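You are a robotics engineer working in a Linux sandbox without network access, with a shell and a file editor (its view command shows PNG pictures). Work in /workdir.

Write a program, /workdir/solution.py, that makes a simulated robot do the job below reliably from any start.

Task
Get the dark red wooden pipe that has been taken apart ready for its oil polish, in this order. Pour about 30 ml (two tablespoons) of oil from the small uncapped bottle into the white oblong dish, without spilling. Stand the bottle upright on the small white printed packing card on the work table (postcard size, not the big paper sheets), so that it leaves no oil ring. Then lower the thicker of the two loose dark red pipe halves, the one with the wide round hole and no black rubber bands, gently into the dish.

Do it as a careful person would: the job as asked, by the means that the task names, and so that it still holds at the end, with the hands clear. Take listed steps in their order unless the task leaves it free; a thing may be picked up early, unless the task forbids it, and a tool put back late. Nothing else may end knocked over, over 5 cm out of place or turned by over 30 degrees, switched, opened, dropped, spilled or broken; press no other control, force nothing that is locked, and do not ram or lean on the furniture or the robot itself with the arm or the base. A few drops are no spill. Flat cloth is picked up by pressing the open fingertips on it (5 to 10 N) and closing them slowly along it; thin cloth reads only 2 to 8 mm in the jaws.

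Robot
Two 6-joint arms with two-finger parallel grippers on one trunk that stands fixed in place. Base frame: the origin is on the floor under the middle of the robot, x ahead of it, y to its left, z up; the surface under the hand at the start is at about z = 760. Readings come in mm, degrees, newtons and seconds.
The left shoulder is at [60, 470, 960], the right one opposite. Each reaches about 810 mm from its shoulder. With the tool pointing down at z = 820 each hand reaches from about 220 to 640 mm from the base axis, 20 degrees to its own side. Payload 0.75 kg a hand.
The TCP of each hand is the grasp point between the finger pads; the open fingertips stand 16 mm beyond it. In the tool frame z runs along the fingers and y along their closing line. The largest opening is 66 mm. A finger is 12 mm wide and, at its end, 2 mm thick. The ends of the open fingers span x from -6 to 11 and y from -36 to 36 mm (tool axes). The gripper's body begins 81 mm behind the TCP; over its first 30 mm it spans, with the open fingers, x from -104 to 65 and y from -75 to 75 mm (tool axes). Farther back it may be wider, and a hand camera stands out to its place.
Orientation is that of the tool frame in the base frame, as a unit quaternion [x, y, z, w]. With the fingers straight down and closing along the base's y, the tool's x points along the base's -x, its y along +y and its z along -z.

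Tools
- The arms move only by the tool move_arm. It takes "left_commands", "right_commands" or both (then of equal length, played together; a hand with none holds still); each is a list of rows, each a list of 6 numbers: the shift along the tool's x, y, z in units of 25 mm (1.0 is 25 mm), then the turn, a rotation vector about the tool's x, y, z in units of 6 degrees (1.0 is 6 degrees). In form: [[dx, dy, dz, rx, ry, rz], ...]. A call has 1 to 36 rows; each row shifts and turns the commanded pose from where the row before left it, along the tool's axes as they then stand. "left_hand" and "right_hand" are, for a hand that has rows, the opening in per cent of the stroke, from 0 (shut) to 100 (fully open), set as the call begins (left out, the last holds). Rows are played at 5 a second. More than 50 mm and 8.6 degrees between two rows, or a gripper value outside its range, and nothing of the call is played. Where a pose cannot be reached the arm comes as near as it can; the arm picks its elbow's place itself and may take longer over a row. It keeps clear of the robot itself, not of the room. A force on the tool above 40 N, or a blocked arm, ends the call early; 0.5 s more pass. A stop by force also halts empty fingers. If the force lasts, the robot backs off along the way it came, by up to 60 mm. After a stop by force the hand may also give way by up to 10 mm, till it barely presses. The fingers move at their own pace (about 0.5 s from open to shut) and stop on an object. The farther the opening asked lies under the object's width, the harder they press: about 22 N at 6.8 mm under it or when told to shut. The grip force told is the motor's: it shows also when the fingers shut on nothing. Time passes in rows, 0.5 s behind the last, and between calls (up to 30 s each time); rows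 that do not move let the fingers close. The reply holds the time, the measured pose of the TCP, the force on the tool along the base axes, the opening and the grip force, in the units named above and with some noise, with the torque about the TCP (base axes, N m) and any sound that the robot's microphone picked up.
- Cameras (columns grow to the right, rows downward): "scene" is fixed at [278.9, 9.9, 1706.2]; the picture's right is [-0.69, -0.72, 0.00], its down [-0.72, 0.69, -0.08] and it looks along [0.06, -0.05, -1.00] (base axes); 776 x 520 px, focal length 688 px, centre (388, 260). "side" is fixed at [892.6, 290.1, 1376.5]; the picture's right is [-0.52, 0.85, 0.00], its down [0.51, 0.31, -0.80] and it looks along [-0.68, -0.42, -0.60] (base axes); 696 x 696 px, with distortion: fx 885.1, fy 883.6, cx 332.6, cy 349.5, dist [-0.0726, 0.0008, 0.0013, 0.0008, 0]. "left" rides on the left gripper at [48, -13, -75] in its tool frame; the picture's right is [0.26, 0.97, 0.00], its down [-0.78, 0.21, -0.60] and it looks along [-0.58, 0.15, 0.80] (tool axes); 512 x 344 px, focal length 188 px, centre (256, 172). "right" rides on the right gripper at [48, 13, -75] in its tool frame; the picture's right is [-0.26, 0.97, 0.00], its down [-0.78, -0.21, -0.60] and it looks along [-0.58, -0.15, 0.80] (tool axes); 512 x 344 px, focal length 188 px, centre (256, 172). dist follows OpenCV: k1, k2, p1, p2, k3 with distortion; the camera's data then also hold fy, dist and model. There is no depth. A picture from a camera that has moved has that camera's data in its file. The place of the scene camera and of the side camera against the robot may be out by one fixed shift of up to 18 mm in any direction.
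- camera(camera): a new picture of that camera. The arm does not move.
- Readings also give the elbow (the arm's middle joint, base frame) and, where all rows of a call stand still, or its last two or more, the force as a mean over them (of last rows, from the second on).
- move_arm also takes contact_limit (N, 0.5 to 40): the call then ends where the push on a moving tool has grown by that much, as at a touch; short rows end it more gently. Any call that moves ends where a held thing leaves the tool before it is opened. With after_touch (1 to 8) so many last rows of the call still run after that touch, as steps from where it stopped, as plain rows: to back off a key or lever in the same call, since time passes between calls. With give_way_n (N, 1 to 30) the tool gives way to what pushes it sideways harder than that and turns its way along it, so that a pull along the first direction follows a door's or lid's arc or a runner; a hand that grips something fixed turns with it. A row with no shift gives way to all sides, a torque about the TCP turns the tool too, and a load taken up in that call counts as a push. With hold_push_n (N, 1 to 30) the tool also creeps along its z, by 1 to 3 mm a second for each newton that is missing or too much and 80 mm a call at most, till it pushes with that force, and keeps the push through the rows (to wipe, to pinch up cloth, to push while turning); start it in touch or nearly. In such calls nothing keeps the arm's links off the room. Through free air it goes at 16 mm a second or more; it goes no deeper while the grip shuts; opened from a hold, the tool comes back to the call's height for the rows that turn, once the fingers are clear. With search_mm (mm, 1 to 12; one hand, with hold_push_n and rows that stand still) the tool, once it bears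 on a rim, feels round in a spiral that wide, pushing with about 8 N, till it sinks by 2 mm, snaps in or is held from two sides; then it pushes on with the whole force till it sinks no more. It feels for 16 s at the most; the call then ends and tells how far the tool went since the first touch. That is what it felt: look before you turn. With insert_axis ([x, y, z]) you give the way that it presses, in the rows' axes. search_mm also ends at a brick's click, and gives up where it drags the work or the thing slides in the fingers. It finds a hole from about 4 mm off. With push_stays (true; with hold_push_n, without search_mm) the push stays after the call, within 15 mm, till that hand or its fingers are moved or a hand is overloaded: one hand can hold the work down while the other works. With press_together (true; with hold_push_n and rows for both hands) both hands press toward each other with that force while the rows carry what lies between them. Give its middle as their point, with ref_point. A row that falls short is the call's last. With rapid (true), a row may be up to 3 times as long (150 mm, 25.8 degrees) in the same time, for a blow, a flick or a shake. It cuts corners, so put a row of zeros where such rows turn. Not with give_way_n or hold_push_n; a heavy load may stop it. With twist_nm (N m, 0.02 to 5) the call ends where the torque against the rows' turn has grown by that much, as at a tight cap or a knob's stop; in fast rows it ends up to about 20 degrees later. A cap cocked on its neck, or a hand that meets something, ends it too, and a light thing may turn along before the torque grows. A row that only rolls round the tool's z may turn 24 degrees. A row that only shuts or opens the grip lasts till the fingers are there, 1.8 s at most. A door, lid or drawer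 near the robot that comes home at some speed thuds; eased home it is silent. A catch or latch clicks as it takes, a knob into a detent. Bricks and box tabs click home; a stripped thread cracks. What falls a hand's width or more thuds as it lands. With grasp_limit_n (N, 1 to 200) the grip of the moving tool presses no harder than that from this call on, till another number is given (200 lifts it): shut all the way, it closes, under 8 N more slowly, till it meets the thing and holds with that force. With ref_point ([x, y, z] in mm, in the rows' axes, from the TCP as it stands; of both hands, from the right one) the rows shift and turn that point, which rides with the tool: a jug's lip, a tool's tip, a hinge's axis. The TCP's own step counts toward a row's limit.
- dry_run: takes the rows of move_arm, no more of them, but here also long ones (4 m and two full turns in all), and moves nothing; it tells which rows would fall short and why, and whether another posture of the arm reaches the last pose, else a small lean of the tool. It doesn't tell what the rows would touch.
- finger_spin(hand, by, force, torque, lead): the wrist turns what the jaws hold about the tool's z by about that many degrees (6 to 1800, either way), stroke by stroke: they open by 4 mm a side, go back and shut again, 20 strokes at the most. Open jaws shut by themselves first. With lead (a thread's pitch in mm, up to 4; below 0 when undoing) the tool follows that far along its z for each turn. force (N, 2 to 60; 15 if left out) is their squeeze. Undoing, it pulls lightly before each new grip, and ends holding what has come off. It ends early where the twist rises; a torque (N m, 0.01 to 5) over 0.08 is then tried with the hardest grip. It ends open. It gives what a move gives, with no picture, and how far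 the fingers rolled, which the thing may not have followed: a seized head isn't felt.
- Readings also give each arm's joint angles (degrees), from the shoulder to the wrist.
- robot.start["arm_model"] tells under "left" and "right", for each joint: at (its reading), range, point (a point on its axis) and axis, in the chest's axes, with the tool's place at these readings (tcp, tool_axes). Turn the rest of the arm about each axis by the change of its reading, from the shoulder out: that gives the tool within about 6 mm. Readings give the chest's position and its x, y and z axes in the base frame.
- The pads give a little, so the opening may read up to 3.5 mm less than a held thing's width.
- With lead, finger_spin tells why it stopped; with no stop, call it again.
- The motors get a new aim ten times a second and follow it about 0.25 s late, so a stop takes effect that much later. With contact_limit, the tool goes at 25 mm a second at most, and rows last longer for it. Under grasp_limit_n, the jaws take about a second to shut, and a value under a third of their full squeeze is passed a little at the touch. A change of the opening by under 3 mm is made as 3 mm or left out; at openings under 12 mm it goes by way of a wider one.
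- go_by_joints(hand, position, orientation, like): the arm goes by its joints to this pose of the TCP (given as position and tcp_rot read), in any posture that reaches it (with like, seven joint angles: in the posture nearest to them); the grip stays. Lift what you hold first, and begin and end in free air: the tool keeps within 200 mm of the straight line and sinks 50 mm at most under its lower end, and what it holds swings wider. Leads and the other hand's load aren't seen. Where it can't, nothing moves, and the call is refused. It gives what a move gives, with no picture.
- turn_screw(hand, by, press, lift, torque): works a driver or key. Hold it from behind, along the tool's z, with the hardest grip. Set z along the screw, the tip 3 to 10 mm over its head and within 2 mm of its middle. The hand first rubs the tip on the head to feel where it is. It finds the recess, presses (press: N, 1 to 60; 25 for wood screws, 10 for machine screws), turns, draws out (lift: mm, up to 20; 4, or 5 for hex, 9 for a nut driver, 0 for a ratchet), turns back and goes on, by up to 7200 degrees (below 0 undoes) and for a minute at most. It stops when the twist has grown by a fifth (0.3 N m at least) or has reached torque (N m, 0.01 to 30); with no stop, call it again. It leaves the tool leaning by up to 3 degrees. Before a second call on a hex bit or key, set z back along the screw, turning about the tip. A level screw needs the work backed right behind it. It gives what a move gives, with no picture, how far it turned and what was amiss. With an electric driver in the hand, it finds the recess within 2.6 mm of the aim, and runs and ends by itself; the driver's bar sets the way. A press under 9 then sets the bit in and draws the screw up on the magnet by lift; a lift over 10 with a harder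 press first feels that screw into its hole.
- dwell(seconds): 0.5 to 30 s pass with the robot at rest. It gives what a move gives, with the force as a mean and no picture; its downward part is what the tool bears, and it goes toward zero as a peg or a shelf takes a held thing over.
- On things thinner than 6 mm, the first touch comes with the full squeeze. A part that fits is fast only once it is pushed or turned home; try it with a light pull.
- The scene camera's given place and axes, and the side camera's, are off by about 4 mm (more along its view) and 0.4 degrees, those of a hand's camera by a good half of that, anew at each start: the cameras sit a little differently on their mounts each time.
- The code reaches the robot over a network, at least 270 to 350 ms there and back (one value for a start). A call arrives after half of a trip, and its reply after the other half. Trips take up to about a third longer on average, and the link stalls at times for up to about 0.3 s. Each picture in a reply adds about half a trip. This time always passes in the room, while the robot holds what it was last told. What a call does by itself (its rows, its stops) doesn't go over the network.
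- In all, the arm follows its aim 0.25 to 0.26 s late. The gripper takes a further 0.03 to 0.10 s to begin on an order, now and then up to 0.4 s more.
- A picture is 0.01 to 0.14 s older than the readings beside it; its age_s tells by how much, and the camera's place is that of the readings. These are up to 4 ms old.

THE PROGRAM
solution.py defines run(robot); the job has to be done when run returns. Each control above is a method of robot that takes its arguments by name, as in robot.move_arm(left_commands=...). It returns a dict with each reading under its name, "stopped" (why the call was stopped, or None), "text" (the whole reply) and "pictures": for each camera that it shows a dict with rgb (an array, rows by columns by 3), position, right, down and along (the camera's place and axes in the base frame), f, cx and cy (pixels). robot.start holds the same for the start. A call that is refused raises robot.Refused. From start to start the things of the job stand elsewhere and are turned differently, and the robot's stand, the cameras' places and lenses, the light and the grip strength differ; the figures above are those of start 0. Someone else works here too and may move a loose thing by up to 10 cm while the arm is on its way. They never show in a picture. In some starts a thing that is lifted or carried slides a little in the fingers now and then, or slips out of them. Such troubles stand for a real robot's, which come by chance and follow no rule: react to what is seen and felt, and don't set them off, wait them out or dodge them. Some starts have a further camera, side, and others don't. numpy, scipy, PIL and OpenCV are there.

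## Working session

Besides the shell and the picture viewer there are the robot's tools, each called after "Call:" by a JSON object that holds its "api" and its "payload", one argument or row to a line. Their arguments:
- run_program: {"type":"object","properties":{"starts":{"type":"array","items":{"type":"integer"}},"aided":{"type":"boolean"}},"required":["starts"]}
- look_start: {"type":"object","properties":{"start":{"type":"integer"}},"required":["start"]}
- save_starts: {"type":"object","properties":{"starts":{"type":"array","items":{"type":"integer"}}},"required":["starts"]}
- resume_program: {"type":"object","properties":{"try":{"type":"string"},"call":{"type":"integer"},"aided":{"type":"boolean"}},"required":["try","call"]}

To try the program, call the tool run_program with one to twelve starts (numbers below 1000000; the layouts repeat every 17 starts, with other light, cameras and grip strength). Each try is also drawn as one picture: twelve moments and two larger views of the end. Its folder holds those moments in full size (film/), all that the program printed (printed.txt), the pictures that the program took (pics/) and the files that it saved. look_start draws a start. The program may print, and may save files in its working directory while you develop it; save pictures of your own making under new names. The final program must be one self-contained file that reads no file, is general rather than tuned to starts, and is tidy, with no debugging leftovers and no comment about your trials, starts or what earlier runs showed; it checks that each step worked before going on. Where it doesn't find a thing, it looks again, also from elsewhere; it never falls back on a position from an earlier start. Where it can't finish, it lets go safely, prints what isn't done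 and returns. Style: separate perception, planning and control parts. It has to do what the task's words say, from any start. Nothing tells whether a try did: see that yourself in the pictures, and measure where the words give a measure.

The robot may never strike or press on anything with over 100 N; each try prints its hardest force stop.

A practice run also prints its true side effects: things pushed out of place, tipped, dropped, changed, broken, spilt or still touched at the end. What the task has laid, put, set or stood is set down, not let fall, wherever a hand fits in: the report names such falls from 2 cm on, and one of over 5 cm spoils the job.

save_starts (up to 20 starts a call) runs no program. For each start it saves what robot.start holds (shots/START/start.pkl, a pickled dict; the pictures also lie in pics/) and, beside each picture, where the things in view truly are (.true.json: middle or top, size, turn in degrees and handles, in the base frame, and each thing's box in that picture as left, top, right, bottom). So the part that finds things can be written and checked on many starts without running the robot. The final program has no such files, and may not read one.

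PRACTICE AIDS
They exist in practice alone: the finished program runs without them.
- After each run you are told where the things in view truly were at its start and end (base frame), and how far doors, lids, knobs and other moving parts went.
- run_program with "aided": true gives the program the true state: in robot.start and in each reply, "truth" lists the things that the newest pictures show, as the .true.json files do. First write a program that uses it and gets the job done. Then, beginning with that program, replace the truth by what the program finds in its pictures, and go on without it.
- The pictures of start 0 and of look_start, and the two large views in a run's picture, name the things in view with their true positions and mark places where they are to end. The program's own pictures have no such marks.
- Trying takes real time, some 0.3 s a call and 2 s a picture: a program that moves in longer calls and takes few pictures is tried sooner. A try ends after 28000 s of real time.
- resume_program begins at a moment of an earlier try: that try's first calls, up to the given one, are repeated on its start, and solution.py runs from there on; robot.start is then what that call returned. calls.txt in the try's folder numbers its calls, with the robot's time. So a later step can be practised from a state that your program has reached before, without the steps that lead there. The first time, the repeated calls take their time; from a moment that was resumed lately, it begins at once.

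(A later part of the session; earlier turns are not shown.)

```bash
cd /workdir; sed -n 1,420p src/b_perception.py
```

```text
# ======================================================================================
# Perception
# ======================================================================================

# An edge is seen in a colour channel, as a step down towards its outer side or as a line of some
# width; "full" is the contrast that counts as certain, "slack" how far the edge may lie from its
# place in the shape. Each part of a shape is checked by itself.
Look = namedtuple("Look", "channel sign width full slack")
Edge = namedtuple("Edge", "points along outward look part")

RIM_LINE = Look("light", 1, 2.4, 0.03, 0.9)
CARD_STEP = Look("light", 1, 0, 0.02, 0.7)
WOOD_STEP = Look("green", -1, 0, 0.25, 0.7)
RING_LINE = Look("red", -1, 3.2, 0.25, 0.7)
OIL_STEP = Look("yellowness", 1, 0, 0.25, 1.0)
WALL_STEP = Look("blue", -1, 0, 0.3, 1.4)


def straight_edge(a, b, outward, look, part, spacing):
    count = max(2, int(np.linalg.norm(b - a) / spacing))
    points = a + np.outer((np.arange(count) + 0.5) / count, b - a)
    return Edge(points, np.tile(unit(b - a), (count, 1)), np.tile(unit(outward), (count, 1)), look, part)


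def round_edge(centre, radius, angles, look, part):
    outward = np.column_stack([np.cos(angles), np.sin(angles), 0 * angles])
    return Edge(centre + radius * outward, np.cross(UP, outward), outward, look, part)


def rectangle_edges(eye, half, corner, z, look):
    """The sides of a flat thing, unless the eye looks at it too flatly."""
    edges = []
    for k in range(4 if unit(eye)[2] > 0.35 else 0):
        out, run = half[k % 2], half[1 - k % 2] - corner
        side = Pose(UP * z, yawed(k * np.pi / 2))
        edges.append(straight_edge(*side.apply([[out, -run, 0], [out, run, 0]]), side.R[:, 0], look, k, 5))
    return edges


def dish_edges(eye):
    edges = rectangle_edges(eye, DISH_RIM_HALF, 13, DISH_RIM_Z, RIM_LINE)
    for edge in edges:
        bulge = 1.2 * (1 - np.linspace(-1, 1, len(edge.points)) ** 2)
        edge.points[:] += bulge[:, None] * edge.outward
    return edges


def card_edges(eye):
    return rectangle_edges(eye, CARD_HALF, 1, CARD_Z, CARD_STEP)


def bowl_top(x):
    return (BOWL_TALL + BOWL_LOW) / 2 - (BOWL_TALL - BOWL_LOW) * x / (2 * BOWL_HALF[0])


BOWL_CORNERS = np.array([[sx * BOWL_HALF[0], sy * BOWL_HALF[1], top * bowl_top(sx * BOWL_HALF[0])]
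                         for sx in (-1, 1) for sy in (-1, 1) for top in (0, 1)])
BOWL_FACES = [(0, 1, 3, 2), (4, 6, 7, 5), (0, 4, 5, 1), (2, 3, 7, 6), (0, 2, 6, 4), (1, 5, 7, 3)]
BOWL_NORMALS = [unit(np.cross(BOWL_CORNERS[b] - BOWL_CORNERS[a], BOWL_CORNERS[c] - BOWL_CORNERS[b]))
                for a, b, c, _ in BOWL_FACES]


def bowl_edges(eye):
    """The wedge's outline as seen from the eye, and the rim of its hole."""
    facing = [normal @ unit(eye - BOWL_CORNERS[face[0]]) for face, normal in zip(BOWL_FACES, BOWL_NORMALS)]
    edges = []
    for i, j in itertools.combinations(range(6), 2):
        ends = sorted(set(BOWL_FACES[i]) & set(BOWL_FACES[j]))
        if len(ends) == 2 and facing[i] * facing[j] < 0:
            edges.append(straight_edge(*BOWL_CORNERS[ends], BOWL_NORMALS[i] + BOWL_NORMALS[j], WOOD_STEP, "outline", 3))
    if facing[-1] > 0.4:
        hole = round_edge([HOLE_X, 0, 0], HOLE_RADIUS, np.arange(14) * np.pi / 7, WOOD_STEP, "hole")
        hole.points[:, 2] = bowl_top(hole.points[:, 0])
        edges.append(hole)
    return edges


def bottle_edges(eye):
    """The black ring on the neck unless it is seen edge on and, from the side, the wall and the oil's foot."""
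    edges, distance = [], np.hypot(*eye[:2])
    if abs(eye[2] - RING_Z) > 0.28 * distance:
        edges.append(round_edge(UP * RING_Z, RING_RADIUS, np.arange(28) * np.pi / 14, RING_LINE, "ring"))
    if distance > max(1.5 * BOTTLE_RADIUS, 0.8 * eye[2]):
        half = np.arccos(WALL_RADIUS / distance)
        foot = round_edge(UP * OIL_BOTTOM_Z, OIL_RADIUS, bearing(eye) + np.linspace(-0.8, 0.8, 12) * half, OIL_STEP, "foot")
        edges.append(foot._replace(outward=unit(foot.outward - UP)))
        for angle in (bearing(eye) - half, bearing(eye) + half):
            out = yawed(angle)[:, 0]
            edges.append(straight_edge(WALL_RADIUS * out + 6 * UP, WALL_RADIUS * out + 58 * UP, out, WALL_STEP, "wall", 4))
    return edges


BOTTLE_CORNERS = np.vstack([round_edge(UP * z, radius, np.arange(12) * np.pi / 6, None, None).points for radius, z in (
    (BOTTLE_RADIUS, 0), (BOTTLE_RADIUS, SHOULDER_Z / 2), (BOTTLE_RADIUS, SHOULDER_Z), (RING_RADIUS, BOTTLE_HEIGHT))])
DISH_BLOCK = block((-DISH_HALF[0], DISH_HALF[0]), (-DISH_HALF[1], DISH_HALF[1]), (0, DISH_CONTENTS_Z))
SHAPES = {"bottle": bottle_edges, "bowl": bowl_edges, "dish": dish_edges, "card": card_edges}
HULLS = {"bowl": BOWL_CORNERS, "bottle": BOTTLE_CORNERS}
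FLAT = ("dish", "card")    # their far edges fade when seen at a slant


class Picture:
    """One picture with its lens, the camera's place as told, and its white-balanced colour channels."""

    def __init__(self, camera, data):
        self.camera = camera
        self.told = Pose(np.array(data["position"], float), Rotation.from_matrix(
            np.column_stack([data["right"], data["down"], data["along"]])).as_matrix())
        self.focal = np.array([data["f"], data.get("fy", data["f"])], float)
        self.centre = np.array([data["cx"], data["cy"]], float) - 0.5
        self.distortion = data.get("dist")
        rgb = data["rgb"].astype(np.float32)
        grey = rgb.mean(2)
        pale = grey >= np.percentile(grey, 60)
        cast = np.median((rgb[pale] + 1) / (grey[pale, None] + 1), axis=0)
        red, green, blue = np.moveaxis(np.log(rgb / cast + 12), 2, 0)
        self.shape = grey.shape
        self.channels = {"light": np.log(grey + 12), "red": red, "green": green, "blue": blue,
                         "redness": red - green, "yellowness": (red + green) / 2 - blue, "peak": rgb.max(2)}

    def project(self, eye, points):
        local = (np.asarray(points, float) - eye.p) @ eye.R
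        x, y = np.moveaxis(local[..., :2] / np.maximum(local[..., 2:], 1e-2), -1, 0)
        if self.distortion is not None:
            k1, k2, p1, p2, k3 = self.distortion
            rr = np.minimum(x * x + y * y, 3.0)
            gain = 1 + rr * (k1 + rr * (k2 + rr * k3))
            x, y = (x * gain + 2 * p1 * x * y + p2 * (rr + 2 * x * x),
                    y * gain + p1 * (rr + 2 * y * y) + 2 * p2 * x * y)
        return np.stack([x, y], -1) * self.focal + self.centre

    def sample(self, image, pixels):
        """The values of a channel (or any image of this size) at the pixels; NaN outside."""
        image = self.channels[image] if isinstance(image, str) else image
        grid = np.clip(pixels, -1e4, 1e4).reshape(len(pixels), -1, 2).astype(np.float32)
        values = cv2.remap(image, grid, None, cv2.INTER_LINEAR, borderMode=cv2.BORDER_CONSTANT, borderValue=np.nan)
        return values.reshape(pixels.shape[:-1])

    def shadow(self, eye, bodies):
        """The mask of the pixels that these convex bodies cover."""
        mask = np.zeros(self.shape, np.uint8)
        for corners in bodies:
            ahead = corners[(corners - eye.p) @ eye.R[:, 2] > 3]
            if len(ahead) > 2:
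                hull = cv2.convexHull(np.clip(self.project(eye, ahead), -5000, 5000).astype(np.int32))
                cv2.fillConvexPoly(mask, hull, 1)
        return cv2.dilate(mask, np.ones((7, 7), np.uint8)).astype(np.float32)

    def edge_peaks(self, eye, edge, reach):
        """Looks across an edge: each point's normal and slack in pixels, and the peaks' strengths and places."""
        pixels = self.project(eye, edge.points)
        along = unit(self.project(eye, edge.points + edge.along) - pixels)
        normals = along[:, ::-1] * [1, -1]
        across = ((self.project(eye, edge.points + edge.outward) - pixels) * normals).sum(1)
        normals = normals * np.where(across < 0, -1, 1)[:, None]
        scale = self.focal[0] / np.maximum((edge.points - eye.p) @ eye.R[:, 2], 20)
        offsets = np.arange(-2 * reach - 20, 2 * reach + 21) / 2
        grid = (pixels[:, None, None] + offsets[:, None, None] * normals[:, None, None]
                + np.array([-1.0, 0.0, 1.0])[:, None] * along[:, None, None])
        profile = edge.look.sign * self.sample(edge.look.channel, grid).mean(2)
        if edge.look.width:
            smooth = ndimage.gaussian_filter1d(profile, 1.2, axis=1, truncate=2.5)
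            width = edge.look.width * (scale if edge.look is RING_LINE else np.abs(across))
            gap = np.clip(np.round(2 * width), 3, 16).astype(int)[:, None]
            index = np.arange(len(offsets))
            rises = [smooth - np.take_along_axis(smooth, np.clip(index + way * gap, 0, index[-1]), 1) for way in (-1, 1)]
            least = np.minimum(*rises)
            response = 0.7 * least + 0.15 * (rises[0] + rises[1]) * (least > 0)
        else:
            response = -4 * ndimage.gaussian_filter1d(profile, 1.8, axis=1, order=1, truncate=3)
        response = np.nan_to_num(response)
        before, here, after = response[:, 19:-21], response[:, 20:-20], response[:, 21:-19]
        strength = np.clip(1.2 * here / edge.look.full - 0.2, 0, 1) * (here >= before) * (here > after)
        fine = np.clip(0.5 * (before - after) / np.minimum(before - 2 * here + after, -1e-9), -1, 1)
        return normals, np.maximum(1, edge.look.slack * scale), strength, offsets[20:-20] + fine / 2


# Finding a thing anywhere on the table. Each finder gives candidates (score, x, y, yaw), the best first.

Sighting = namedtuple("Sighting", "score x y yaw")
PLAN_STEP, PLAN_MIDDLE, PLAN_REACH = 2.0, np.array([450.0, 0.0, 0.0]), 440
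PLAN_TICKS = np.arange(-PLAN_REACH, PLAN_REACH + 1, PLAN_STEP)
PLAN = np.stack(np.broadcast_arrays(PLAN_TICKS[None], PLAN_TICKS[:, None], 0.0), -1)
WORK_AREA = (np.abs(PLAN[..., 0]) < 230) & (np.abs(PLAN[..., 1]) < 370)


def plan_view(picture, eye, channel, z):
    """The table from above, as far as it lies at this height."""
    return picture.sample(channel, picture.project(eye, PLAN + PLAN_MIDDLE + UP * z))


def moved(image, x, y):
    """The image whose value at each place is the given one's at an offset in mm from there."""
    return np.roll(image, (-round(y / PLAN_STEP), -round(x / PLAN_STEP)), (0, 1))


def strip_mean(image, length, width, full):
    values = np.clip(np.nan_to_num(image) / full, -1, 1)
    return cv2.blur(values, (round(length / PLAN_STEP) | 1, round(width / PLAN_STEP) | 1))


def dish_score(light):
    """How well a bright rim shows on all sides of each place."""
    ridges = [np.maximum(np.minimum(light - moved(light, *d), light - moved(light, -d[0], -d[1])), 0)
              for d in ((4, 0), (0, 4))]
    ends = strip_mean(cv2.dilate(np.nan_to_num(ridges[0]), np.ones((1, 3))), 1, 76, RIM_LINE.full)
    sides = strip_mean(cv2.dilate(np.nan_to_num(ridges[1]), np.ones((3, 1))), 92, 1, RIM_LINE.full)
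    ends, sides = np.sqrt(np.abs(ends)), np.sqrt(np.abs(sides))
    x, y = DISH_RIM_HALF
    return sum(moved(ends, a * x, 0) + moved(sides, 48, a * (y + 1)) + moved(sides, -48, a * (y + 1)) for a in (-1, 1)) / 6


def card_score(light):
    """How well four edges of a paler card show round each place, with a line of print along one of them."""
    x, y = CARD_HALF
    ends = strip_mean(moved(light, -2, 0) - moved(light, 2, 0), 1, 68, CARD_STEP.full)
    sides = strip_mean(moved(light, 0, -2) - moved(light, 0, 2), 116, 1, CARD_STEP.full)
    edges = [a * moved(ends, a * x, 0) for a in (-1, 1)] + [a * moved(sides, 0, a * y) for a in (-1, 1)]
    ink = strip_mean(np.maximum(np.minimum(moved(light, 0, 8), moved(light, 0, -8)) - light, 0), 24, 5, 0.15)
    line = np.minimum(ink, np.minimum(moved(ink, 24, 0), moved(ink, -24, 0)))
    first, second = moved(line, 0, 27), moved(line, 0, -27)
    clutter = strip_mean(np.abs(moved(light, 4, 4) - moved(light, -4, -4)), 90, 24, 0.4)
    return (np.mean(edges, 0) + np.min(edges, 0) + 2 * np.abs(first - second)) / 4 - clutter


def find_rectangle(picture, eye, z, others, score, least):
    light = np.where(picture.shadow(eye, others) > 0, np.nan, picture.channels["light"])
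    light = cv2.GaussianBlur(plan_view(picture, eye, light, z), (3, 3), 0.5)
    middle, found = (len(light) - 1) / 2, []
    for degrees in np.arange(0, 180, 2.5):
        warp = cv2.getRotationMatrix2D((middle, middle), degrees, 1)
        scores = score(cv2.warpAffine(light, warp, light.shape, borderValue=np.nan))
        scores *= cv2.warpAffine(WORK_AREA.astype(np.uint8), warp, light.shape)
        best = np.unravel_index(scores.argmax(), scores.shape)
        found.append(Sighting(scores[best], *(yawed(degrees * DEG) @ PLAN[best] + PLAN_MIDDLE)[:2], degrees * DEG))
    return [max(found)] if max(found).score > least else []


def edge_contrast(picture, eye, edge, spots):
    """For the edge laid at each of the spots, how clearly its points show."""
    def at(offset):
        pixels = picture.project(eye, spots[:, None] + edge.points + offset * edge.outward)
        return edge.look.sign * picture.sample(edge.look.channel, pixels)

    contrast = at(0) - np.maximum(at(-3.5), at(3.5)) if edge.look.width else at(-1.8) - at(1.8)
    return np.clip(np.nan_to_num(contrast) / (1.5 * edge.look.full), 0, 1)


def find_by_edges(picture, eye, table, name, likely, yaws, parts, least):
    """Tries the shape's parts at every place whose colour makes it likely."""
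    labels, count = ndimage.label(likely & WORK_AREA)
    found = []
    for label in range(1, count + 1):
        spots, tries = PLAN[labels == label][:30000] + PLAN_MIDDLE + UP * table, []
        for yaw in yaws:
            frame, shown = Pose(spots.mean(0), yawed(yaw)), {part: [] for part in parts}
            for edge in SHAPES[name](frame.inverse().apply(eye.p)):
                if edge.part in parts:
                    turned = edge._replace(points=edge.points @ frame.R.T, outward=edge.outward @ frame.R.T)
                    shown[edge.part].append(edge_contrast(picture, eye, turned, spots))
            if all(shown.values()):
                scores = np.prod([np.hstack(values).mean(1) for values in shown.values()], 0) ** (1 / len(parts))
                tries.append(Sighting(scores.max(), *spots[scores.argmax(), :2], yaw))
        found += [max(tries)] if tries and max(tries).score > least else []
    return sorted(found, reverse=True)


def find(name, picture, eye, table, others):
    """The sightings of the named thing; the others are convex bodies that are known to be something else."""
    if name == "dish":
        return find_rectangle(picture, eye, table + DISH_RIM_Z, others, dish_score, 0.77)
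    if name == "card":
        return find_rectangle(picture, eye, table + CARD_Z, others, card_score, 0.6)
    redness, yellowness = (plan_view(picture, eye, channel, table + 28) for channel in ("redness", "yellowness"))
    if name == "bowl":
        wood = ((redness > 0.2) & (redness > 0.6 * yellowness)).astype(np.float32)
        likely = cv2.blur(wood, (13, 13)) > 0.5
        return find_by_edges(picture, eye, table, name, likely, np.arange(36) * 10 * DEG, ("outline", "hole"), 0.65)
    amber = ((yellowness > 0.45) & (redness < 0.6 * yellowness)).astype(np.float32)
    return find_by_edges(picture, eye, table, name, cv2.blur(amber, (25, 25)) > 0.03, [0.0], ("ring",), 0.5)


def best_shift(strength, slopes, reach):
    """The whitened change of state that puts the most edge points on peaks, by an annealed random search."""
    random = np.random.default_rng(0)
    left, sizes, right = np.linalg.svd(slopes, full_matrices=False)
    spreads = sizes / np.sqrt(len(slopes))
    keep = spreads > 0.1
    if not keep.any():
        return np.zeros(slopes.shape[1])
    basis, spreads = (left * sizes)[:, keep], spreads[keep]
    tolerance = max(2.0, 0.5 * spreads[0])
    tries = np.vstack([0 * spreads, 1.2 * random.standard_normal((6000, keep.sum()))])
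    for _ in range(7):
        steps = np.arange(-int(2 * tolerance), int(2 * tolerance) + 1) / (2 * tolerance)
        reward = ndimage.grey_dilation(strength, structure=-steps[None] ** 2, mode="constant")
        reward = np.pad(reward, ((0, 0), (1, 1))).astype(np.float32)
        index = np.clip(np.rint(2 * (tries @ basis.T + reach)).astype(int) + 1, 0, reward.shape[1] - 1)
        scores = reward[np.arange(len(slopes)), index].sum(1) - 0.5 * (tries ** 2).sum(1)
        best = tries[np.argsort(-scores)[:100]]
        tolerance = max(1.5, 0.65 * tolerance)
        jitter = random.standard_normal((2500, keep.sum())) * np.minimum(0.5, 0.5 * tolerance / spreads)
        tries = np.vstack([best, np.repeat(best, 25, axis=0) + jitter])
    return best[0] @ right[keep]


def verdict(name, hits):
    """True: the thing is where it is thought to be. False: it is not. None: too little of it is in view."""
    shares = {part: np.mean(values) for part, values in hits.items() if len(values) >= 8}
    if name in FLAT:
        ways = [[shares[part] for part in shares if part % 2 == way] for way in (0, 1)]
        if all(way and max(way) > 0.5 for way in ways):
            return True
        missed = sum(len(hits[part]) for part in shares if shares[part] < 0.3)
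        return False if missed >= 22 and any(way and max(way) < 0.3 for way in ways) else None
    if sum(len(hits[part]) for part in shares) < 14:
        return None
    return bool(max(shares.values()) > 0.55)


class World:
    """A Kalman filter over the things' places and the errors of the joints' readings and of the cameras."""

    JOINT_ERRORS = np.array([0.9, 1.4, 2.0, 2.8, 2.8, 2.4]) * DEG
    JOINT_PLAY = np.array([0.25, 0.15, 0.25, 0.7, 0.35, 0.7]) * DEG
    SLIDE = np.array([6.0, 1.0, 6.0, 2 * DEG, 7 * DEG, 2 * DEG])

    def __init__(self, start, chains):
        self.chains = chains
        spreads = {"table": [2.0], "scene": [10.0] * 3 + [0.4 * DEG] * 3}
        for hand in HANDS:
            spreads[hand] = self.JOINT_ERRORS
            spreads[hand + " play"] = self.JOINT_PLAY
            spreads[hand + " mount"] = [2.0, 2.0, 3.5] + [0.25 * DEG] * 3
        for name in SHAPES:
            spreads[name] = [1.0] * 3
            spreads[name + " in hand"] = [1.0] * 6
        ends = np.cumsum([len(s) for s in spreads.values()])
        self.slot = {key: np.arange(end - len(s), end) for (key, s), end in zip(spreads.items(), ends)}
        self.x = np.zeros(ends[-1])
        self.cov = np.diag(np.concatenate(list(spreads.values())) ** 2)
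        self.floors = {}           # of each thing that is known to stand somewhere, its height over the table
        self.held = {}             # of each thing in a hand, that hand and the thing's pose in it when taken
        self.reading = start
        self.mounts = {hand: read_pose(start, hand).inverse() @ Picture(hand, start["pictures"][hand]).told
                       for hand in HANDS}
        for hand in HANDS:
            slopes = self._slopes(lambda x: self.tool(hand, x).p, self.x, [hand])
            self.cov = np.linalg.inv(np.linalg.inv(self.cov) + slopes.T @ slopes / 7.0 ** 2)

    @property
    def table(self):
        return TABLE_Z + self.x[self.slot["table"]][0]

    def knows(self, name):
        return name in self.floors or name in self.held

    def load(self, hand):
        return next((name for name, (holder, _) in self.held.items() if holder == hand), None)

    def opening(self, hand):
        return self.reading[hand + "_grip_width"]

    def joint_errors(self, hand, x=None):
        x = self.x if x is None else x
        return x[self.slot[hand]] + x[self.slot[hand + " play"]]

    def joints(self, hand):
        return self.chains[hand].read(self.reading) + self.joint_errors(hand)

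    def tool(self, hand, x=None, read=None):
        """Where the tool, or a pose that is read as riding on it, truly is."""
        chain = self.chains[hand]
        q = chain.read(self.reading)
        correction = chain.pose(q + self.joint_errors(hand, x)) @ chain.pose(q).inverse()
        return correction @ (read or read_pose(self.reading, hand))

    def eye(self, picture, x=None):
        """Where the camera truly was."""
        x, camera = self.x if x is None else x, picture.camera
        if camera not in HANDS:
            return picture.told @ small_move(x[self.slot[camera]])
        return self.tool(camera, x, picture.told) @ small_move(x[self.slot[camera + " mount"]])

    def in_hand(self, name, x=None):
        hand, taken = self.held[name]
        slide = (self.x if x is None else x)[self.slot[name + " in hand"]]
        return small_move(slide) @ taken

    def pose(self, name, x=None):
        x = self.x if x is None else x
        if name in self.held:
            return self.tool(self.held[name][0], x) @ self.in_hand(name, x)
        px, py, yaw = x[self.slot[name]]
        return Pose(np.array([px, py, TABLE_Z + x[self.slot["table"]][0] + self.floors[name]]), yawed(yaw))

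    def _reset(self, key, values, spreads):
        slot = self.slot[key]
        self.x[slot] = values
        self.cov[slot, :] = self.cov[:, slot] = 0
        self._loosen(key, spreads)

    def _loosen(self, key, spreads):
        self.cov[self.slot[key], self.slot[key]] += np.square(spreads)

    def stir(self, hand, kept):
        """After a move, only a share of what was known about the joints' play still holds."""
        slot = self.slot[hand + " play"]
        self.x[slot] *= kept
        self.cov[slot, :] *= kept
        self.cov[:, slot] *= kept
        self._loosen(hand + " play", np.sqrt(1 - kept ** 2) * self.JOINT_PLAY)
        self._loosen(hand, 0.02 * self.JOINT_ERRORS)

    def forget(self, name):
        self.held.pop(name, None)
        self.floors.pop(name, None)

    def place(self, name, x, y, yaw, floor, spread):
```

```bash
cd /workdir; sed -n 420,620p src/b_perception.py
```

```text
    def place(self, name, x, y, yaw, floor, spread):
        self.forget(name)
        self.floors[name] = floor
        self._reset(name, [x, y, yaw], [spread, spread, 6 * DEG])

    def take(self, name, hand):
        taken = self.tool(hand).inverse() @ self.pose(name)
        self.forget(name)
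        self.held[name] = (hand, taken)
        self._reset(name + " in hand", 0, [1.5, 2.5, 1.5, DEG, DEG, 2 * DEG])

    def release(self, name, floor):
        pose = self.pose(name)
        self.place(name, *pose.p[:2], bearing(pose.R[:, 0]), floor, 4.0)

    def _slopes(self, function, x, keys):
        value = function(x)
        slopes = np.zeros((len(value), len(x)))
        for i in np.concatenate([self.slot[key] for key in keys]):
            step = np.zeros(len(x))
            step[i] = 1e-4
            slopes[:, i] = (function(x + step) - value) / 1e-4
        return slopes

    def bodies(self, hand, q):
        """The arm at these joints, with its load, as convex bodies."""
        tool = self.chains[hand].pose(q)
        load = [self.in_hand(name).apply(HULLS[name]) for name in [self.load(hand)] if name]
        return [tool.apply(body) for body in fingers(self.opening(hand)) + PALM + load] + self.chains[hand].limbs(q)

    def screens(self, camera, name, x=None):
        """The convex bodies that may hide the named thing from the camera."""
        bodies = [PLATFORM] if camera not in HANDS else []
        for hand in HANDS:
            own = hand == camera
            tool = self.tool(hand, x)
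            bodies += [tool.apply(body) for body in fingers(self.opening(hand)) + ([] if own else PALM)]
            bodies += [] if own else self.chains[hand].limbs(self.joints(hand))
        if name != "bottle":
            bodies += [self.pose(other, x).apply(HULLS[other]) for other in HULLS if other != name and self.knows(other)]
        return bodies

    def _survey(self, picture, names, x, reach, root):
        """The visible edge points of the things at state x, the peaks near them, and their slopes."""
        eye, found = self.eye(picture, x), []
        for name in names:
            pose, hidden = self.pose(name, x), picture.shadow(eye, self.screens(picture.camera, name, x))
            for edge in SHAPES[name](pose.inverse().apply(eye.p)):
                visible = picture.sample(hidden, picture.project(eye, pose.apply(edge.points))) < 0.5
                if visible.any():
                    found.append((name, edge._replace(points=edge.points[visible], along=edge.along[visible],
                                                      outward=edge.outward[visible])))
        if not found:
            return None

        def pixels_at(state):
            poses, camera = {name: self.pose(name, state) for name in names}, self.eye(picture, state)
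            return picture.project(camera, np.vstack([poses[name].apply(edge.points) for name, edge in found])).ravel()

        owners = {"table", picture.camera, *names, *(self.held[name][0] for name in names if name in self.held)}
        keys = [key for key in self.slot if key.split()[0] in owners]
        slopes = (self._slopes(pixels_at, x, keys) @ root).reshape(-1, 2, len(x))
        if reach is None:
            reach = int(np.clip(3 * np.percentile(np.linalg.norm(slopes, axis=2), 90), 5, 60))
        peaks = []
        for name, edge in found:
            pose = self.pose(name, x)
            peaks.append(picture.edge_peaks(eye, edge._replace(
                points=pose.apply(edge.points), along=edge.along @ pose.R.T, outward=edge.outward @ pose.R.T), reach))
        normals, noise, strength, places = (np.concatenate(column) for column in zip(*peaks))
        parts = [(name, edge.part) for name, edge in found for _ in edge.points]
        return np.einsum("ij,ijk->ik", normals, slopes), noise, strength, places, parts, reach

    def _fit(self, picture, names, search):
        """The state that fits the picture best, its covariance, and for each thing the edge points it explains."""
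        root = np.linalg.cholesky(self.cov)
        z, hits = np.zeros(len(self.x)), {name: {} for name in names}
        for reach in ([None, 6, 4, 3] if search else [5, 4, 3]):
            survey = self._survey(picture, names, self.x + root @ z, reach, root)
            if survey is None:
                return self.x, self.cov, hits
            slopes, noise, strength, places, parts, used = survey
            if reach is None:
                z = best_shift(strength, slopes, used)
                continue
            slopes, places = slopes / noise[:, None], places / noise[:, None]
            rows, change = np.arange(len(slopes)), np.zeros(len(z))
            for _ in range(4):
                misses = places - (slopes @ change)[:, None]
                nearest = (strength / (1 + (misses / (0.3 * reach)) ** 2)).argmax(1)
                miss = misses[rows, nearest]
                weights = strength[rows, nearest] / (1 + (miss / (0.4 * reach)) ** 2) ** 2
                information = slopes.T @ (slopes * weights[:, None]) + np.eye(len(z))
                change += np.linalg.solve(information, slopes.T @ (weights * miss) - z - change)
            z = z + change
        for (name, part), hit in zip(parts, (strength[rows, nearest] > 0.25) & (np.abs(miss) < 1.3)):
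            hits[name].setdefault(part, []).append(hit)
        return self.x + root @ z, root @ np.linalg.inv(information) @ root.T, hits

    def observe(self, picture, names, search=True, learn=True):
        """Takes in a picture of the named things, and gives the verdict on each."""
        verdicts = {}
        while names:
            x, cov, hits = self._fit(picture, names, search)
            verdicts.update({name: verdict(name, hits[name]) for name in names})
            if all(verdicts[name] is not False for name in names):
                if learn and any(verdicts[name] for name in names):
                    self.x, self.cov = x, (cov + cov.T) / 2
                break
            names = [name for name in names if verdicts[name] is not False]
        for name in set(verdicts) & set(FLAT):
            if unit(self.eye(picture).p - self.pose(name).p)[2] < 0.65:
                verdicts[name] = verdicts[name] or None
        return verdicts

    def follow(self, picture, name):
        """Looks for a held thing where it was in the hand, then where it may have slid to."""
        cov = self.cov.copy()
        for slide in (0, 1, 2):
            self._loosen(name + " in hand", slide * self.SLIDE)
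            if self.observe(picture, [name])[name]:
                return True
        self.cov = cov
        return False

    def discover(self, picture, name, yaw_near=None):
        """Searches the whole picture for a thing, and places it if its edges fit."""
        others = self.screens(picture.camera, name) + [self.pose("dish").apply(DISH_BLOCK) for _ in {"dish"} & set(self.floors)]
        for sighting in find(name, picture, self.eye(picture), self.table, others):
            flip = name == "dish" and yaw_near is not None and np.cos(sighting.yaw - yaw_near) < 0
            self.place(name, sighting.x, sighting.y, sighting.yaw + np.pi * flip, 0.0, 40.0)
            if self.observe(picture, [name], search=False)[name]:
                return True
        self.forget(name)
        return False


class DishFloor:
    """The dish's floor as a grid in the dish's frame: what lies on it, and how far the oil has spread."""

    STEP, PAD = 2.0, 30.0
    TAKEN_SHARE = 0.35     # of the floor that things hide from above, the part that oil can reach

    def __init__(self, world, picture):
        self.world = world
        xs, ys = (np.arange(-half - self.PAD + 1, half + self.PAD, self.STEP) for half in DISH_FLOOR_HALF)
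        self.cells = np.stack(np.broadcast_arrays(xs[None], ys[:, None], DISH_FLOOR_Z), -1)
        self.floor = (np.abs(self.cells[..., :2]) < DISH_FLOOR_HALF).all(-1)
        pixels = picture.project(world.eye(picture), world.pose("dish").apply(self.cells))
        light, redness, yellowness = (np.nan_to_num(values - np.nanmedian(values[self.floor]), nan=-1) for values in (
            picture.sample(channel, pixels) for channel in ("light", "redness", "yellowness")))
        odd = (np.hypot(redness, yellowness) > 0.16) | (light < -0.6)
        self.taken = ndimage.binary_dilation(ndimage.binary_opening(odd, np.ones((3, 3))))
        self.room = ndimage.distance_transform_edt(self.floor & ~self.taken) * self.STEP
        self.dry = {}

    def lookup(self, grid, points):
        index = np.rint((points[..., :2] - self.cells[0, 0, :2]) / self.STEP).astype(int)
        return grid[np.clip(index[..., 1], 0, grid.shape[0] - 1), np.clip(index[..., 0], 0, grid.shape[1] - 1)]

    def in_view(self, picture, eye, screens):
        """The cells of the bare floor that the eye sees past the screens, the rim and the things in the dish."""
        dish = self.world.pose("dish")
        rays = dish.inverse().apply(eye.p) - self.cells
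        rays /= rays[..., 2:]
        seen = self.floor & (np.abs(self.cells + (DISH_RIM_Z - DISH_FLOOR_Z) * rays)[..., :2] < DISH_RIM_HALF).all(-1)
        for height in (0, 7, 14, 21):
            seen &= ~self.lookup(self.taken, self.cells + height * rays)
        return seen & (picture.sample(picture.shadow(eye, screens), picture.project(eye, dish.apply(self.cells))) < 0.5)

    def tints(self, picture):
        """How yellow each cell is; NaN where it is hidden, very dark or in a glare."""
        eye = self.world.eye(picture)
        seen = self.in_view(picture, eye, self.world.screens(picture.camera, "dish"))
        pixels = picture.project(eye, self.world.pose("dish").apply(self.cells))
        light, tint = picture.sample("light", pixels), picture.sample("yellowness", pixels)
        if seen.any():
            seen &= (light > np.percentile(light[seen], 80) - 0.6) & (picture.sample("peak", pixels) < 250)
        return np.where(seen, tint, np.nan)

    def note_dry(self, picture):
        tints = self.tints(picture)
        if np.isfinite(tints).sum() > 200:
            self.dry[picture.camera] = np.nanmedian(tints)

    def oil(self, pictures, source):
        """The least and the most ml that the pictures allow; where it is hidden, the puddle is taken to be round."""
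        votes = np.zeros(self.floor.shape)
        for picture in pictures:
            tints = self.tints(picture) - self.dry.get(picture.camera, np.nan)
            votes += np.nan_to_num(np.clip((tints - 0.1) / 0.04, -1, 1))
        order = np.argsort(np.linalg.norm(self.cells[self.floor][:, :2] - source[:2], axis=1))
        votes, taken = votes[self.floor][order], self.taken[self.floor][order]
        fit = np.cumsum(votes)
        hidden = np.cumsum((votes == 0) * np.where(taken, self.TAKEN_SHARE, 1))
        cells = np.sum(votes > 0) + hidden[np.flatnonzero(fit > fit.max() - 4)[[0, -1]]]
        return cells * self.STEP ** 2 * PUDDLE_DEPTH / 1000
```

```bash
cd /workdir; cat src/c_planning.py
```

```text
# ======================================================================================
# Planning
# ======================================================================================

Grip = namedtuple("Grip", "hand tool opening")          # the tool's pose in the thing's frame
Pour = namedtuple("Pour", "spot side pitch height")     # the spot is in the dish's frame

BOTTLE_GRIP_Z, BOWL_GRIP = 58.0, np.array([-11.5, 0.0, 24.0])
BOWL_OPENING = 47.0
FINGER_MIDDLE = np.array([2.5, 0.0, 0.0])
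STANDOFF = 100.0           # how far before a grip the straight approach begins
CARRY_HEIGHT = 50.0        # of a load's underside over the table
CARRY_TILT, FIRST_TILT, LAST_TILT = 40 * DEG, 68 * DEG, 100 * DEG


@lru_cache(maxsize=None)
def gripper_points(opening):
    """Points strewn over the gripper, in the tool's frame."""
    points = []
    for corners in fingers(opening) + PALM:
        counts = [int(np.linalg.norm(corners[k] - corners[0]) / 22) + 2 for k in (4, 2, 1)]
        grid = np.stack(np.meshgrid(*[np.linspace(0, 1, count) for count in counts])).reshape(3, -1)
        points.append(np.column_stack([ndimage.map_coordinates(corners[:, k].reshape(2, 2, 2), grid, order=1)
                                       for k in range(3)]))
    return np.vstack(points)


def block_distance(points, corners):
    """From each point to an upright block."""
    low, high = corners.min(0), corners.max(0)
    beyond = np.maximum(low - points, points - high)
    return np.linalg.norm(np.maximum(beyond, 0), axis=1) + np.minimum(beyond.max(1), 0)


def pointing(heading, pitch, roll):
    """The tool's orientation, with its fingers pitched down from the level heading."""
    return yawed(heading) @ turn([0, np.pi / 2 + pitch, 0]) @ yawed(roll)


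def backed_off(tool, distance):
    return tool.shifted(distance * (0.2 * UP - tool.R[:, 2]))


class Planner:
    """Chooses poses and paths, as true joint angles, for the world as it is known."""

    SOLIDS = {"dish": DISH_BLOCK,
              "bowl": block((-BOWL_HALF[0], BOWL_HALF[0]), BOWL_PINS, (0, BOWL_TALL))}

    def __init__(self, world):
        self.world = world
        self.chains = world.chains

    def arm_points(self, hand, q, opening=None):
        """Points on the arm, and how far the arm reaches round each."""
        tool, joints, _ = self.chains[hand].links(q)
        gripper = tool.apply(gripper_points(round(opening or self.world.opening(hand))))
        limbs = np.vstack([np.linspace(joints[2], joints[4], 8), np.linspace(joints[1], joints[2], 8)[3:]])
        return np.vstack([gripper, limbs]), np.concatenate([np.zeros(len(gripper)), np.full(len(limbs), 50.0)])

    def clearance(self, hand, q, ignore=(), opening=None):
        """The least gap between the arm with its load and everything else; "load" and things may be ignored."""
        world, load = self.world, self.world.load(hand)
        points, radii = self.arm_points(hand, q, opening)
        if load and "load" not in ignore:
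            carried = (self.chains[hand].pose(q) @ world.in_hand(load)).apply(HULLS[load])
            points, radii = np.vstack([points, carried]), np.concatenate([radii, np.zeros(len(carried))])
        gaps = [points[:, 2] - world.table, block_distance(points, PLATFORM)]
        for name in set(world.floors) - set(ignore) - {"card"}:
            local = world.pose(name).inverse().apply(points)
            if name == "bottle":
                local[:, 0], local[:, 1] = np.hypot(local[:, 0], local[:, 1]), 0
            gaps.append(block_distance(local, self.SOLIDS.get(name, BOTTLE_CORNERS)))
        if "arm" not in ignore:
            other = HANDS[1 - HANDS.index(hand)]
            gaps.append(self.arm_gaps(points, other, world.joints(other)))
        return (np.min(gaps, 0) - radii).min()

    def arm_gaps(self, points, hand, q):
        others, radii = self.arm_points(hand, q)
        distances, nearest = cKDTree(others).query(points)
        return distances - radii[nearest] - 15

    def in_plane(self, hand, rider, target, pitch, roll):
        """The tool's pose in the arm's own upright plane that brings a point of the tool's frame to the target."""
        offset = pointing(0, pitch, roll) @ rider
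        reach = target - self.chains[hand].shoulder
        heading = bearing(reach) - np.arcsin(np.clip(offset[1] / np.hypot(*reach[:2]), -1, 1))
        return Pose(target - yawed(heading) @ offset, pointing(heading, pitch, roll))

    def route(self, hand, goal):
        """Joint angles to pass through on the way to the goal, over things if they are in the way."""
        chain, start = self.chains[hand], self.world.joints(hand)
        needed = min(25, self.clearance(hand, start) - 3, self.clearance(hand, goal) - 3)
        ends = [[[]] + [[raised] for raised in (chain.solve(chain.pose(q).shifted(h * UP)) for h in (40, 100, 170))
                        if raised is not None] for q in (start, goal)]
        for i, j in sorted(np.ndindex(*map(len, ends)), key=sum):
            way = [start] + ends[0][i] + ends[1][j] + [goal]
            if all(self.clearance(hand, q) >= needed for a, b in zip(way, way[1:])
                   for q in np.linspace(a, b, int(np.abs(b - a).max() / (4 * DEG)) + 2)[1:]):
                return way[1:]
        raise Setback(f"there is no free way for the {hand} arm")

    def reach(self, hand, tool):
        q = self.chains[hand].solve(tool)
        if q is None:
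            raise Setback(f"the {hand} arm cannot reach far enough")
        return q

    def gap_at(self, hand, tools, **options):
        """The least clearance at these poses of the tool; far below zero if one is out of reach."""
        least = np.inf
        for tool in tools:
            q = self.chains[hand].solve(tool)
            if q is None:
                return -1e3
            least = min(least, self.clearance(hand, q, **options))
        return least

    def rest(self, hand):
        """The tool's pose out of the way of the work and of the scene camera."""
        place = np.array([340.0, 0.85 * self.chains[hand].shoulder[1], self.world.table + 300])
        if self.world.load(hand) == "bottle":
            return self.bottle_at(place - 160 * UP)
        return self.in_plane(hand, np.zeros(3), place, 90 * DEG, 0)

    def view(self, hand, target, distance, pitch, roll):
        """The tool's pose that shows the target to the hand's camera, clear of the fingers."""
        return self.in_plane(hand, self.world.mounts[hand].apply(distance * unit([0, -0.42, 1])), target, pitch, roll)

    def views(self, hand, target):
        """Some different views of the target, with a wide berth round the arm."""
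        for pitch, roll in ((85, 30), (60, -30), (70, 0), (50, 25)):
            for distance in (310, 370, 430):
                tool = self.view(hand, target, distance, pitch * DEG, roll * DEG)
                if self.gap_at(hand, [tool]) > 55:
                    yield tool
                    break

    def search_views(self, hand):
        """Views from high up that together cover the work area."""
        side = np.sign(self.chains[hand].shoulder[1])
        for (x, y), pitch in itertools.product(((420, 60), (370, 220), (480, -110)), (80, 62)):
            tool = self.view(hand, np.array([x, side * y, self.world.table]), 380, pitch * DEG, 0)
            if self.gap_at(hand, [tool]) > 90:
                yield tool

    def nearest_hands(self, place):
        return sorted(HANDS, key=lambda hand: np.linalg.norm(place - self.chains[hand].shoulder))

    def approach_gap(self, name, grip):
        tool = self.world.pose(name) @ grip.tool
        return self.gap_at(grip.hand, [backed_off(tool, d) for d in (0, STANDOFF / 2, STANDOFF)],
                           ignore=(name, "arm"), opening=grip.opening)

    def bottle_grip(self):
        """A grip round the bottle's middle, as level as its surroundings allow."""
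        bottle, options = self.world.pose("bottle"), []
        for rank, hand in enumerate(self.nearest_hands(bottle.p)):
            for pitch, swing in itertools.product((30, 36, 44, 52, 60), (0, -12, 12, -24, 24, -36, 36)):
                tool = bottle.inverse() @ self.in_plane(hand, -3 * UP, bottle.p + BOTTLE_GRIP_Z * UP, pitch * DEG, 0)
                grip = Grip(hand, Pose(np.zeros(3), yawed(swing * DEG)) @ tool, FULL_OPENING)
                cost = pitch + 0.3 * abs(swing) + 30 * rank
                if all(cost < other for other, _ in options):
                    gap = self.approach_gap("bottle", grip)
                    options += [(cost + 2 * max(0, 20 - gap), grip)] if gap > 4 else []
        if not options:
            raise Failure("there is no room to grip the bottle")
        return min(options, key=lambda option: option[0])[1]

    def bottle_at(self, target, rider=0.0, tilt=0.0, side=0, pitch=None):
        """The tool's pose that brings a point on the held bottle's axis to the target, tilted by the wrist's roll."""
        bottle = self.world.in_hand("bottle")
        axis = bottle.R[:, 2]
        level = np.arcsin(-axis[2])
        pitch = level if pitch is None else level + (pitch - level) * min(1, tilt / FIRST_TILT)
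        swing = np.arccos(np.clip((np.cos(tilt) + np.sin(pitch) * axis[2]) / (np.cos(level) * np.cos(pitch)), -1, 1))
        return self.in_plane(self.world.held["bottle"][0], bottle.apply(rider * UP), target, pitch,
                             side * swing - bearing(-axis))

    def holding(self, name, place, height):
        """The tool's pose with the held thing this high over the place."""
        return place.shifted(height * UP) @ self.world.in_hand(name).inverse()

    def bottle_place(self):
        """The held bottle's pose on the middle of the card."""
        return self.bottle_at(self.world.pose("card").p + CARD_Z * UP) @ self.world.in_hand("bottle")

    def pouring(self, pour, tilt):
        """The tool's pose with the bottle's mouth over the spot, and its foot clear of the dish."""
        foot_below_mouth = BOTTLE_HEIGHT * np.cos(tilt) + BOTTLE_RADIUS * np.sin(tilt)
        mouth = self.world.pose("dish").apply(pour.spot)
        mouth[2] = self.world.table + max(pour.height, CARRY_HEIGHT + foot_below_mouth)
        return self.bottle_at(mouth, BOTTLE_HEIGHT, tilt, pour.side, pour.pitch)

    def pour(self, floor, scene, spot=None):
        """Where and how to pour: over bare floor well inside the dish, low, and in the scene camera's view."""
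        hand, options = self.world.held["bottle"][0], []
        chain = self.chains[hand]
        inside = (DISH_FLOOR_HALF - np.abs(floor.cells[..., :2])).min(-1)
        merit = np.minimum(floor.room + 10, inside) - 0.04 * np.linalg.norm(
            self.world.pose("dish").apply(floor.cells) - chain.shoulder, axis=-1)
        ranked = floor.cells.reshape(-1, 3)[np.argsort(-merit.ravel())]
        nearer = [cell for cell in ranked[:1500] if abs(cell[0]) < abs(ranked[0, 0]) - 40 and floor.lookup(floor.room, cell) > 14]
        for place in [spot] if spot is not None else [ranked[0]] + nearer[:1]:
            for side, pitch in itertools.product((-1, 1), (28, 18, 8, 0)):
                for height in range(88, 135, 9):
                    pour = Pour(place, side, pitch * DEG, height)
                    tools = [self.pouring(pour, tilt) for tilt in (LAST_TILT, 85 * DEG, FIRST_TILT, CARRY_TILT)]
                    gap = self.gap_at(hand, tools, ignore=("arm",))
                    if gap > 14:
                        q = chain.solve(tools[1])
                        seen = floor.in_view(scene, self.world.eye(scene), self.world.bodies(hand, q))
                        awkward = max(0, 10 - abs(q[4]) / DEG) + max(0, 45 - q[2] / DEG)
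                        options.append((height + 2 * awkward - 40 * seen[floor.floor].mean(), pour))
                    if gap > 14 or gap < -100:
                        break
            if options:
                return min(options, key=lambda option: option[0])[1]
        raise Failure("there is no way to pour into the dish")

    def watch(self, hand, floor, pour, scene, lens):
        """A view of the dish for the free hand that shows what the pouring arm hides from the scene camera."""
        world, pourer = self.world, self.world.held["bottle"][0]
        postures = [self.reach(pourer, self.pouring(pour, tilt)) for tilt in (85 * DEG, CARRY_TILT, LAST_TILT)]
        screens = world.bodies(pourer, postures[0])
        covered = floor.in_view(scene, world.eye(scene), screens)
        options = []
        for distance, pitch, roll in itertools.product((250, 320, 390), (28, 40, 55, 70), (-45, 0, 45)):
            tool = self.view(hand, world.pose("dish").p, distance, pitch * DEG, roll * DEG)
            q = self.chains[hand].solve(tool)
            if q is None or self.clearance(hand, q, ignore=("arm",)) < 45:
                continue
            if min(self.arm_gaps(self.arm_points(hand, q)[0], pourer, posture).min() for posture in postures) < 45:
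                continue
            own = floor.in_view(lens, tool @ world.mounts[hand], screens + [tool.apply(f) for f in fingers(FULL_OPENING)])
            left = covered & floor.in_view(scene, world.eye(scene), world.bodies(hand, q))
            options.append(((own | left).sum() + 0.5 * own.sum() - distance, tool))
        return max(options, key=lambda option: option[0])[1] if options else None

    def bowl_places(self, floor):
        """Poses for the bowl in the dish's frame with room for the fingers, the roomiest first."""
        outline = np.vstack([self.SOLIDS["bowl"][:4] * scale for scale in (1, 0.5, (0, 1, 0), (1, 0, 0))]
                            + [BOWL_GRIP + [x, side * (BOWL_OPENING / 2 + 3), 0] for x in (-12, 12) for side in (-1, 1)])
        spots, places = floor.cells[floor.room > 12], []
        for yaw in np.arange(24) * 15 * DEG:
            room = floor.lookup(floor.room, spots[:, None] + outline @ yawed(yaw).T).min(1)
            ease = room + 0.02 * floor.lookup(floor.room, spots)
            places += [(room[i], Pose(spots[i], yawed(yaw))) for i in np.argsort(-ease)[:1] if room[i] > 0]
        return sorted(places, key=lambda place: -place[0])

    def bowl_place(self, grip, floor):
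        """The best pose in the dish's frame for a bowl held like this, with its merit; None if there is none."""
        dish, best = self.world.pose("dish"), None
        for room, place in self.bowl_places(floor):
            if best and room < best[0]:
                break
            tool = dish @ place @ grip.tool
            gap = self.gap_at(grip.hand, [tool.shifted(1.3 * CARRY_HEIGHT * UP), backed_off(tool, STANDOFF / 2), tool.shifted(20 * UP)],
                              ignore=("dish", "bowl", "load", "arm"), opening=grip.opening)
            merit = room - max(0, 25 - gap)
            if gap > 8 and (best is None or merit > best[0]):
                best = (merit, place)
        return best

    def bowl_grip(self, floor):
        """A grip across the bowl's tall end, leaning as little as the reach to the dish allows."""
        for hand in self.nearest_hands(self.world.pose("bowl").p):
            options = []
            for lean, flip in itertools.product((0, -12, 12, -24, 24), (0, np.pi)):
                tool = Pose(BOWL_GRIP, pointing(0, (90 + lean) * DEG, flip)) @ Pose(-FINGER_MIDDLE, np.eye(3))
                grip = Grip(hand, tool, BOWL_OPENING)
                gap = self.approach_gap("bowl", grip)
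                place = self.bowl_place(grip, floor) if gap > -8 else None
                if place:
                    wrist = self.reach(hand, self.world.pose("bowl") @ grip.tool)[5]
                    options.append((place[0] + min(gap, 5) - 0.2 * abs(lean) - abs(wrist), grip))
            if options:
                return max(options, key=lambda option: option[0])[1]
        raise Failure("there is no way to take the pipe bowl to the dish")
```

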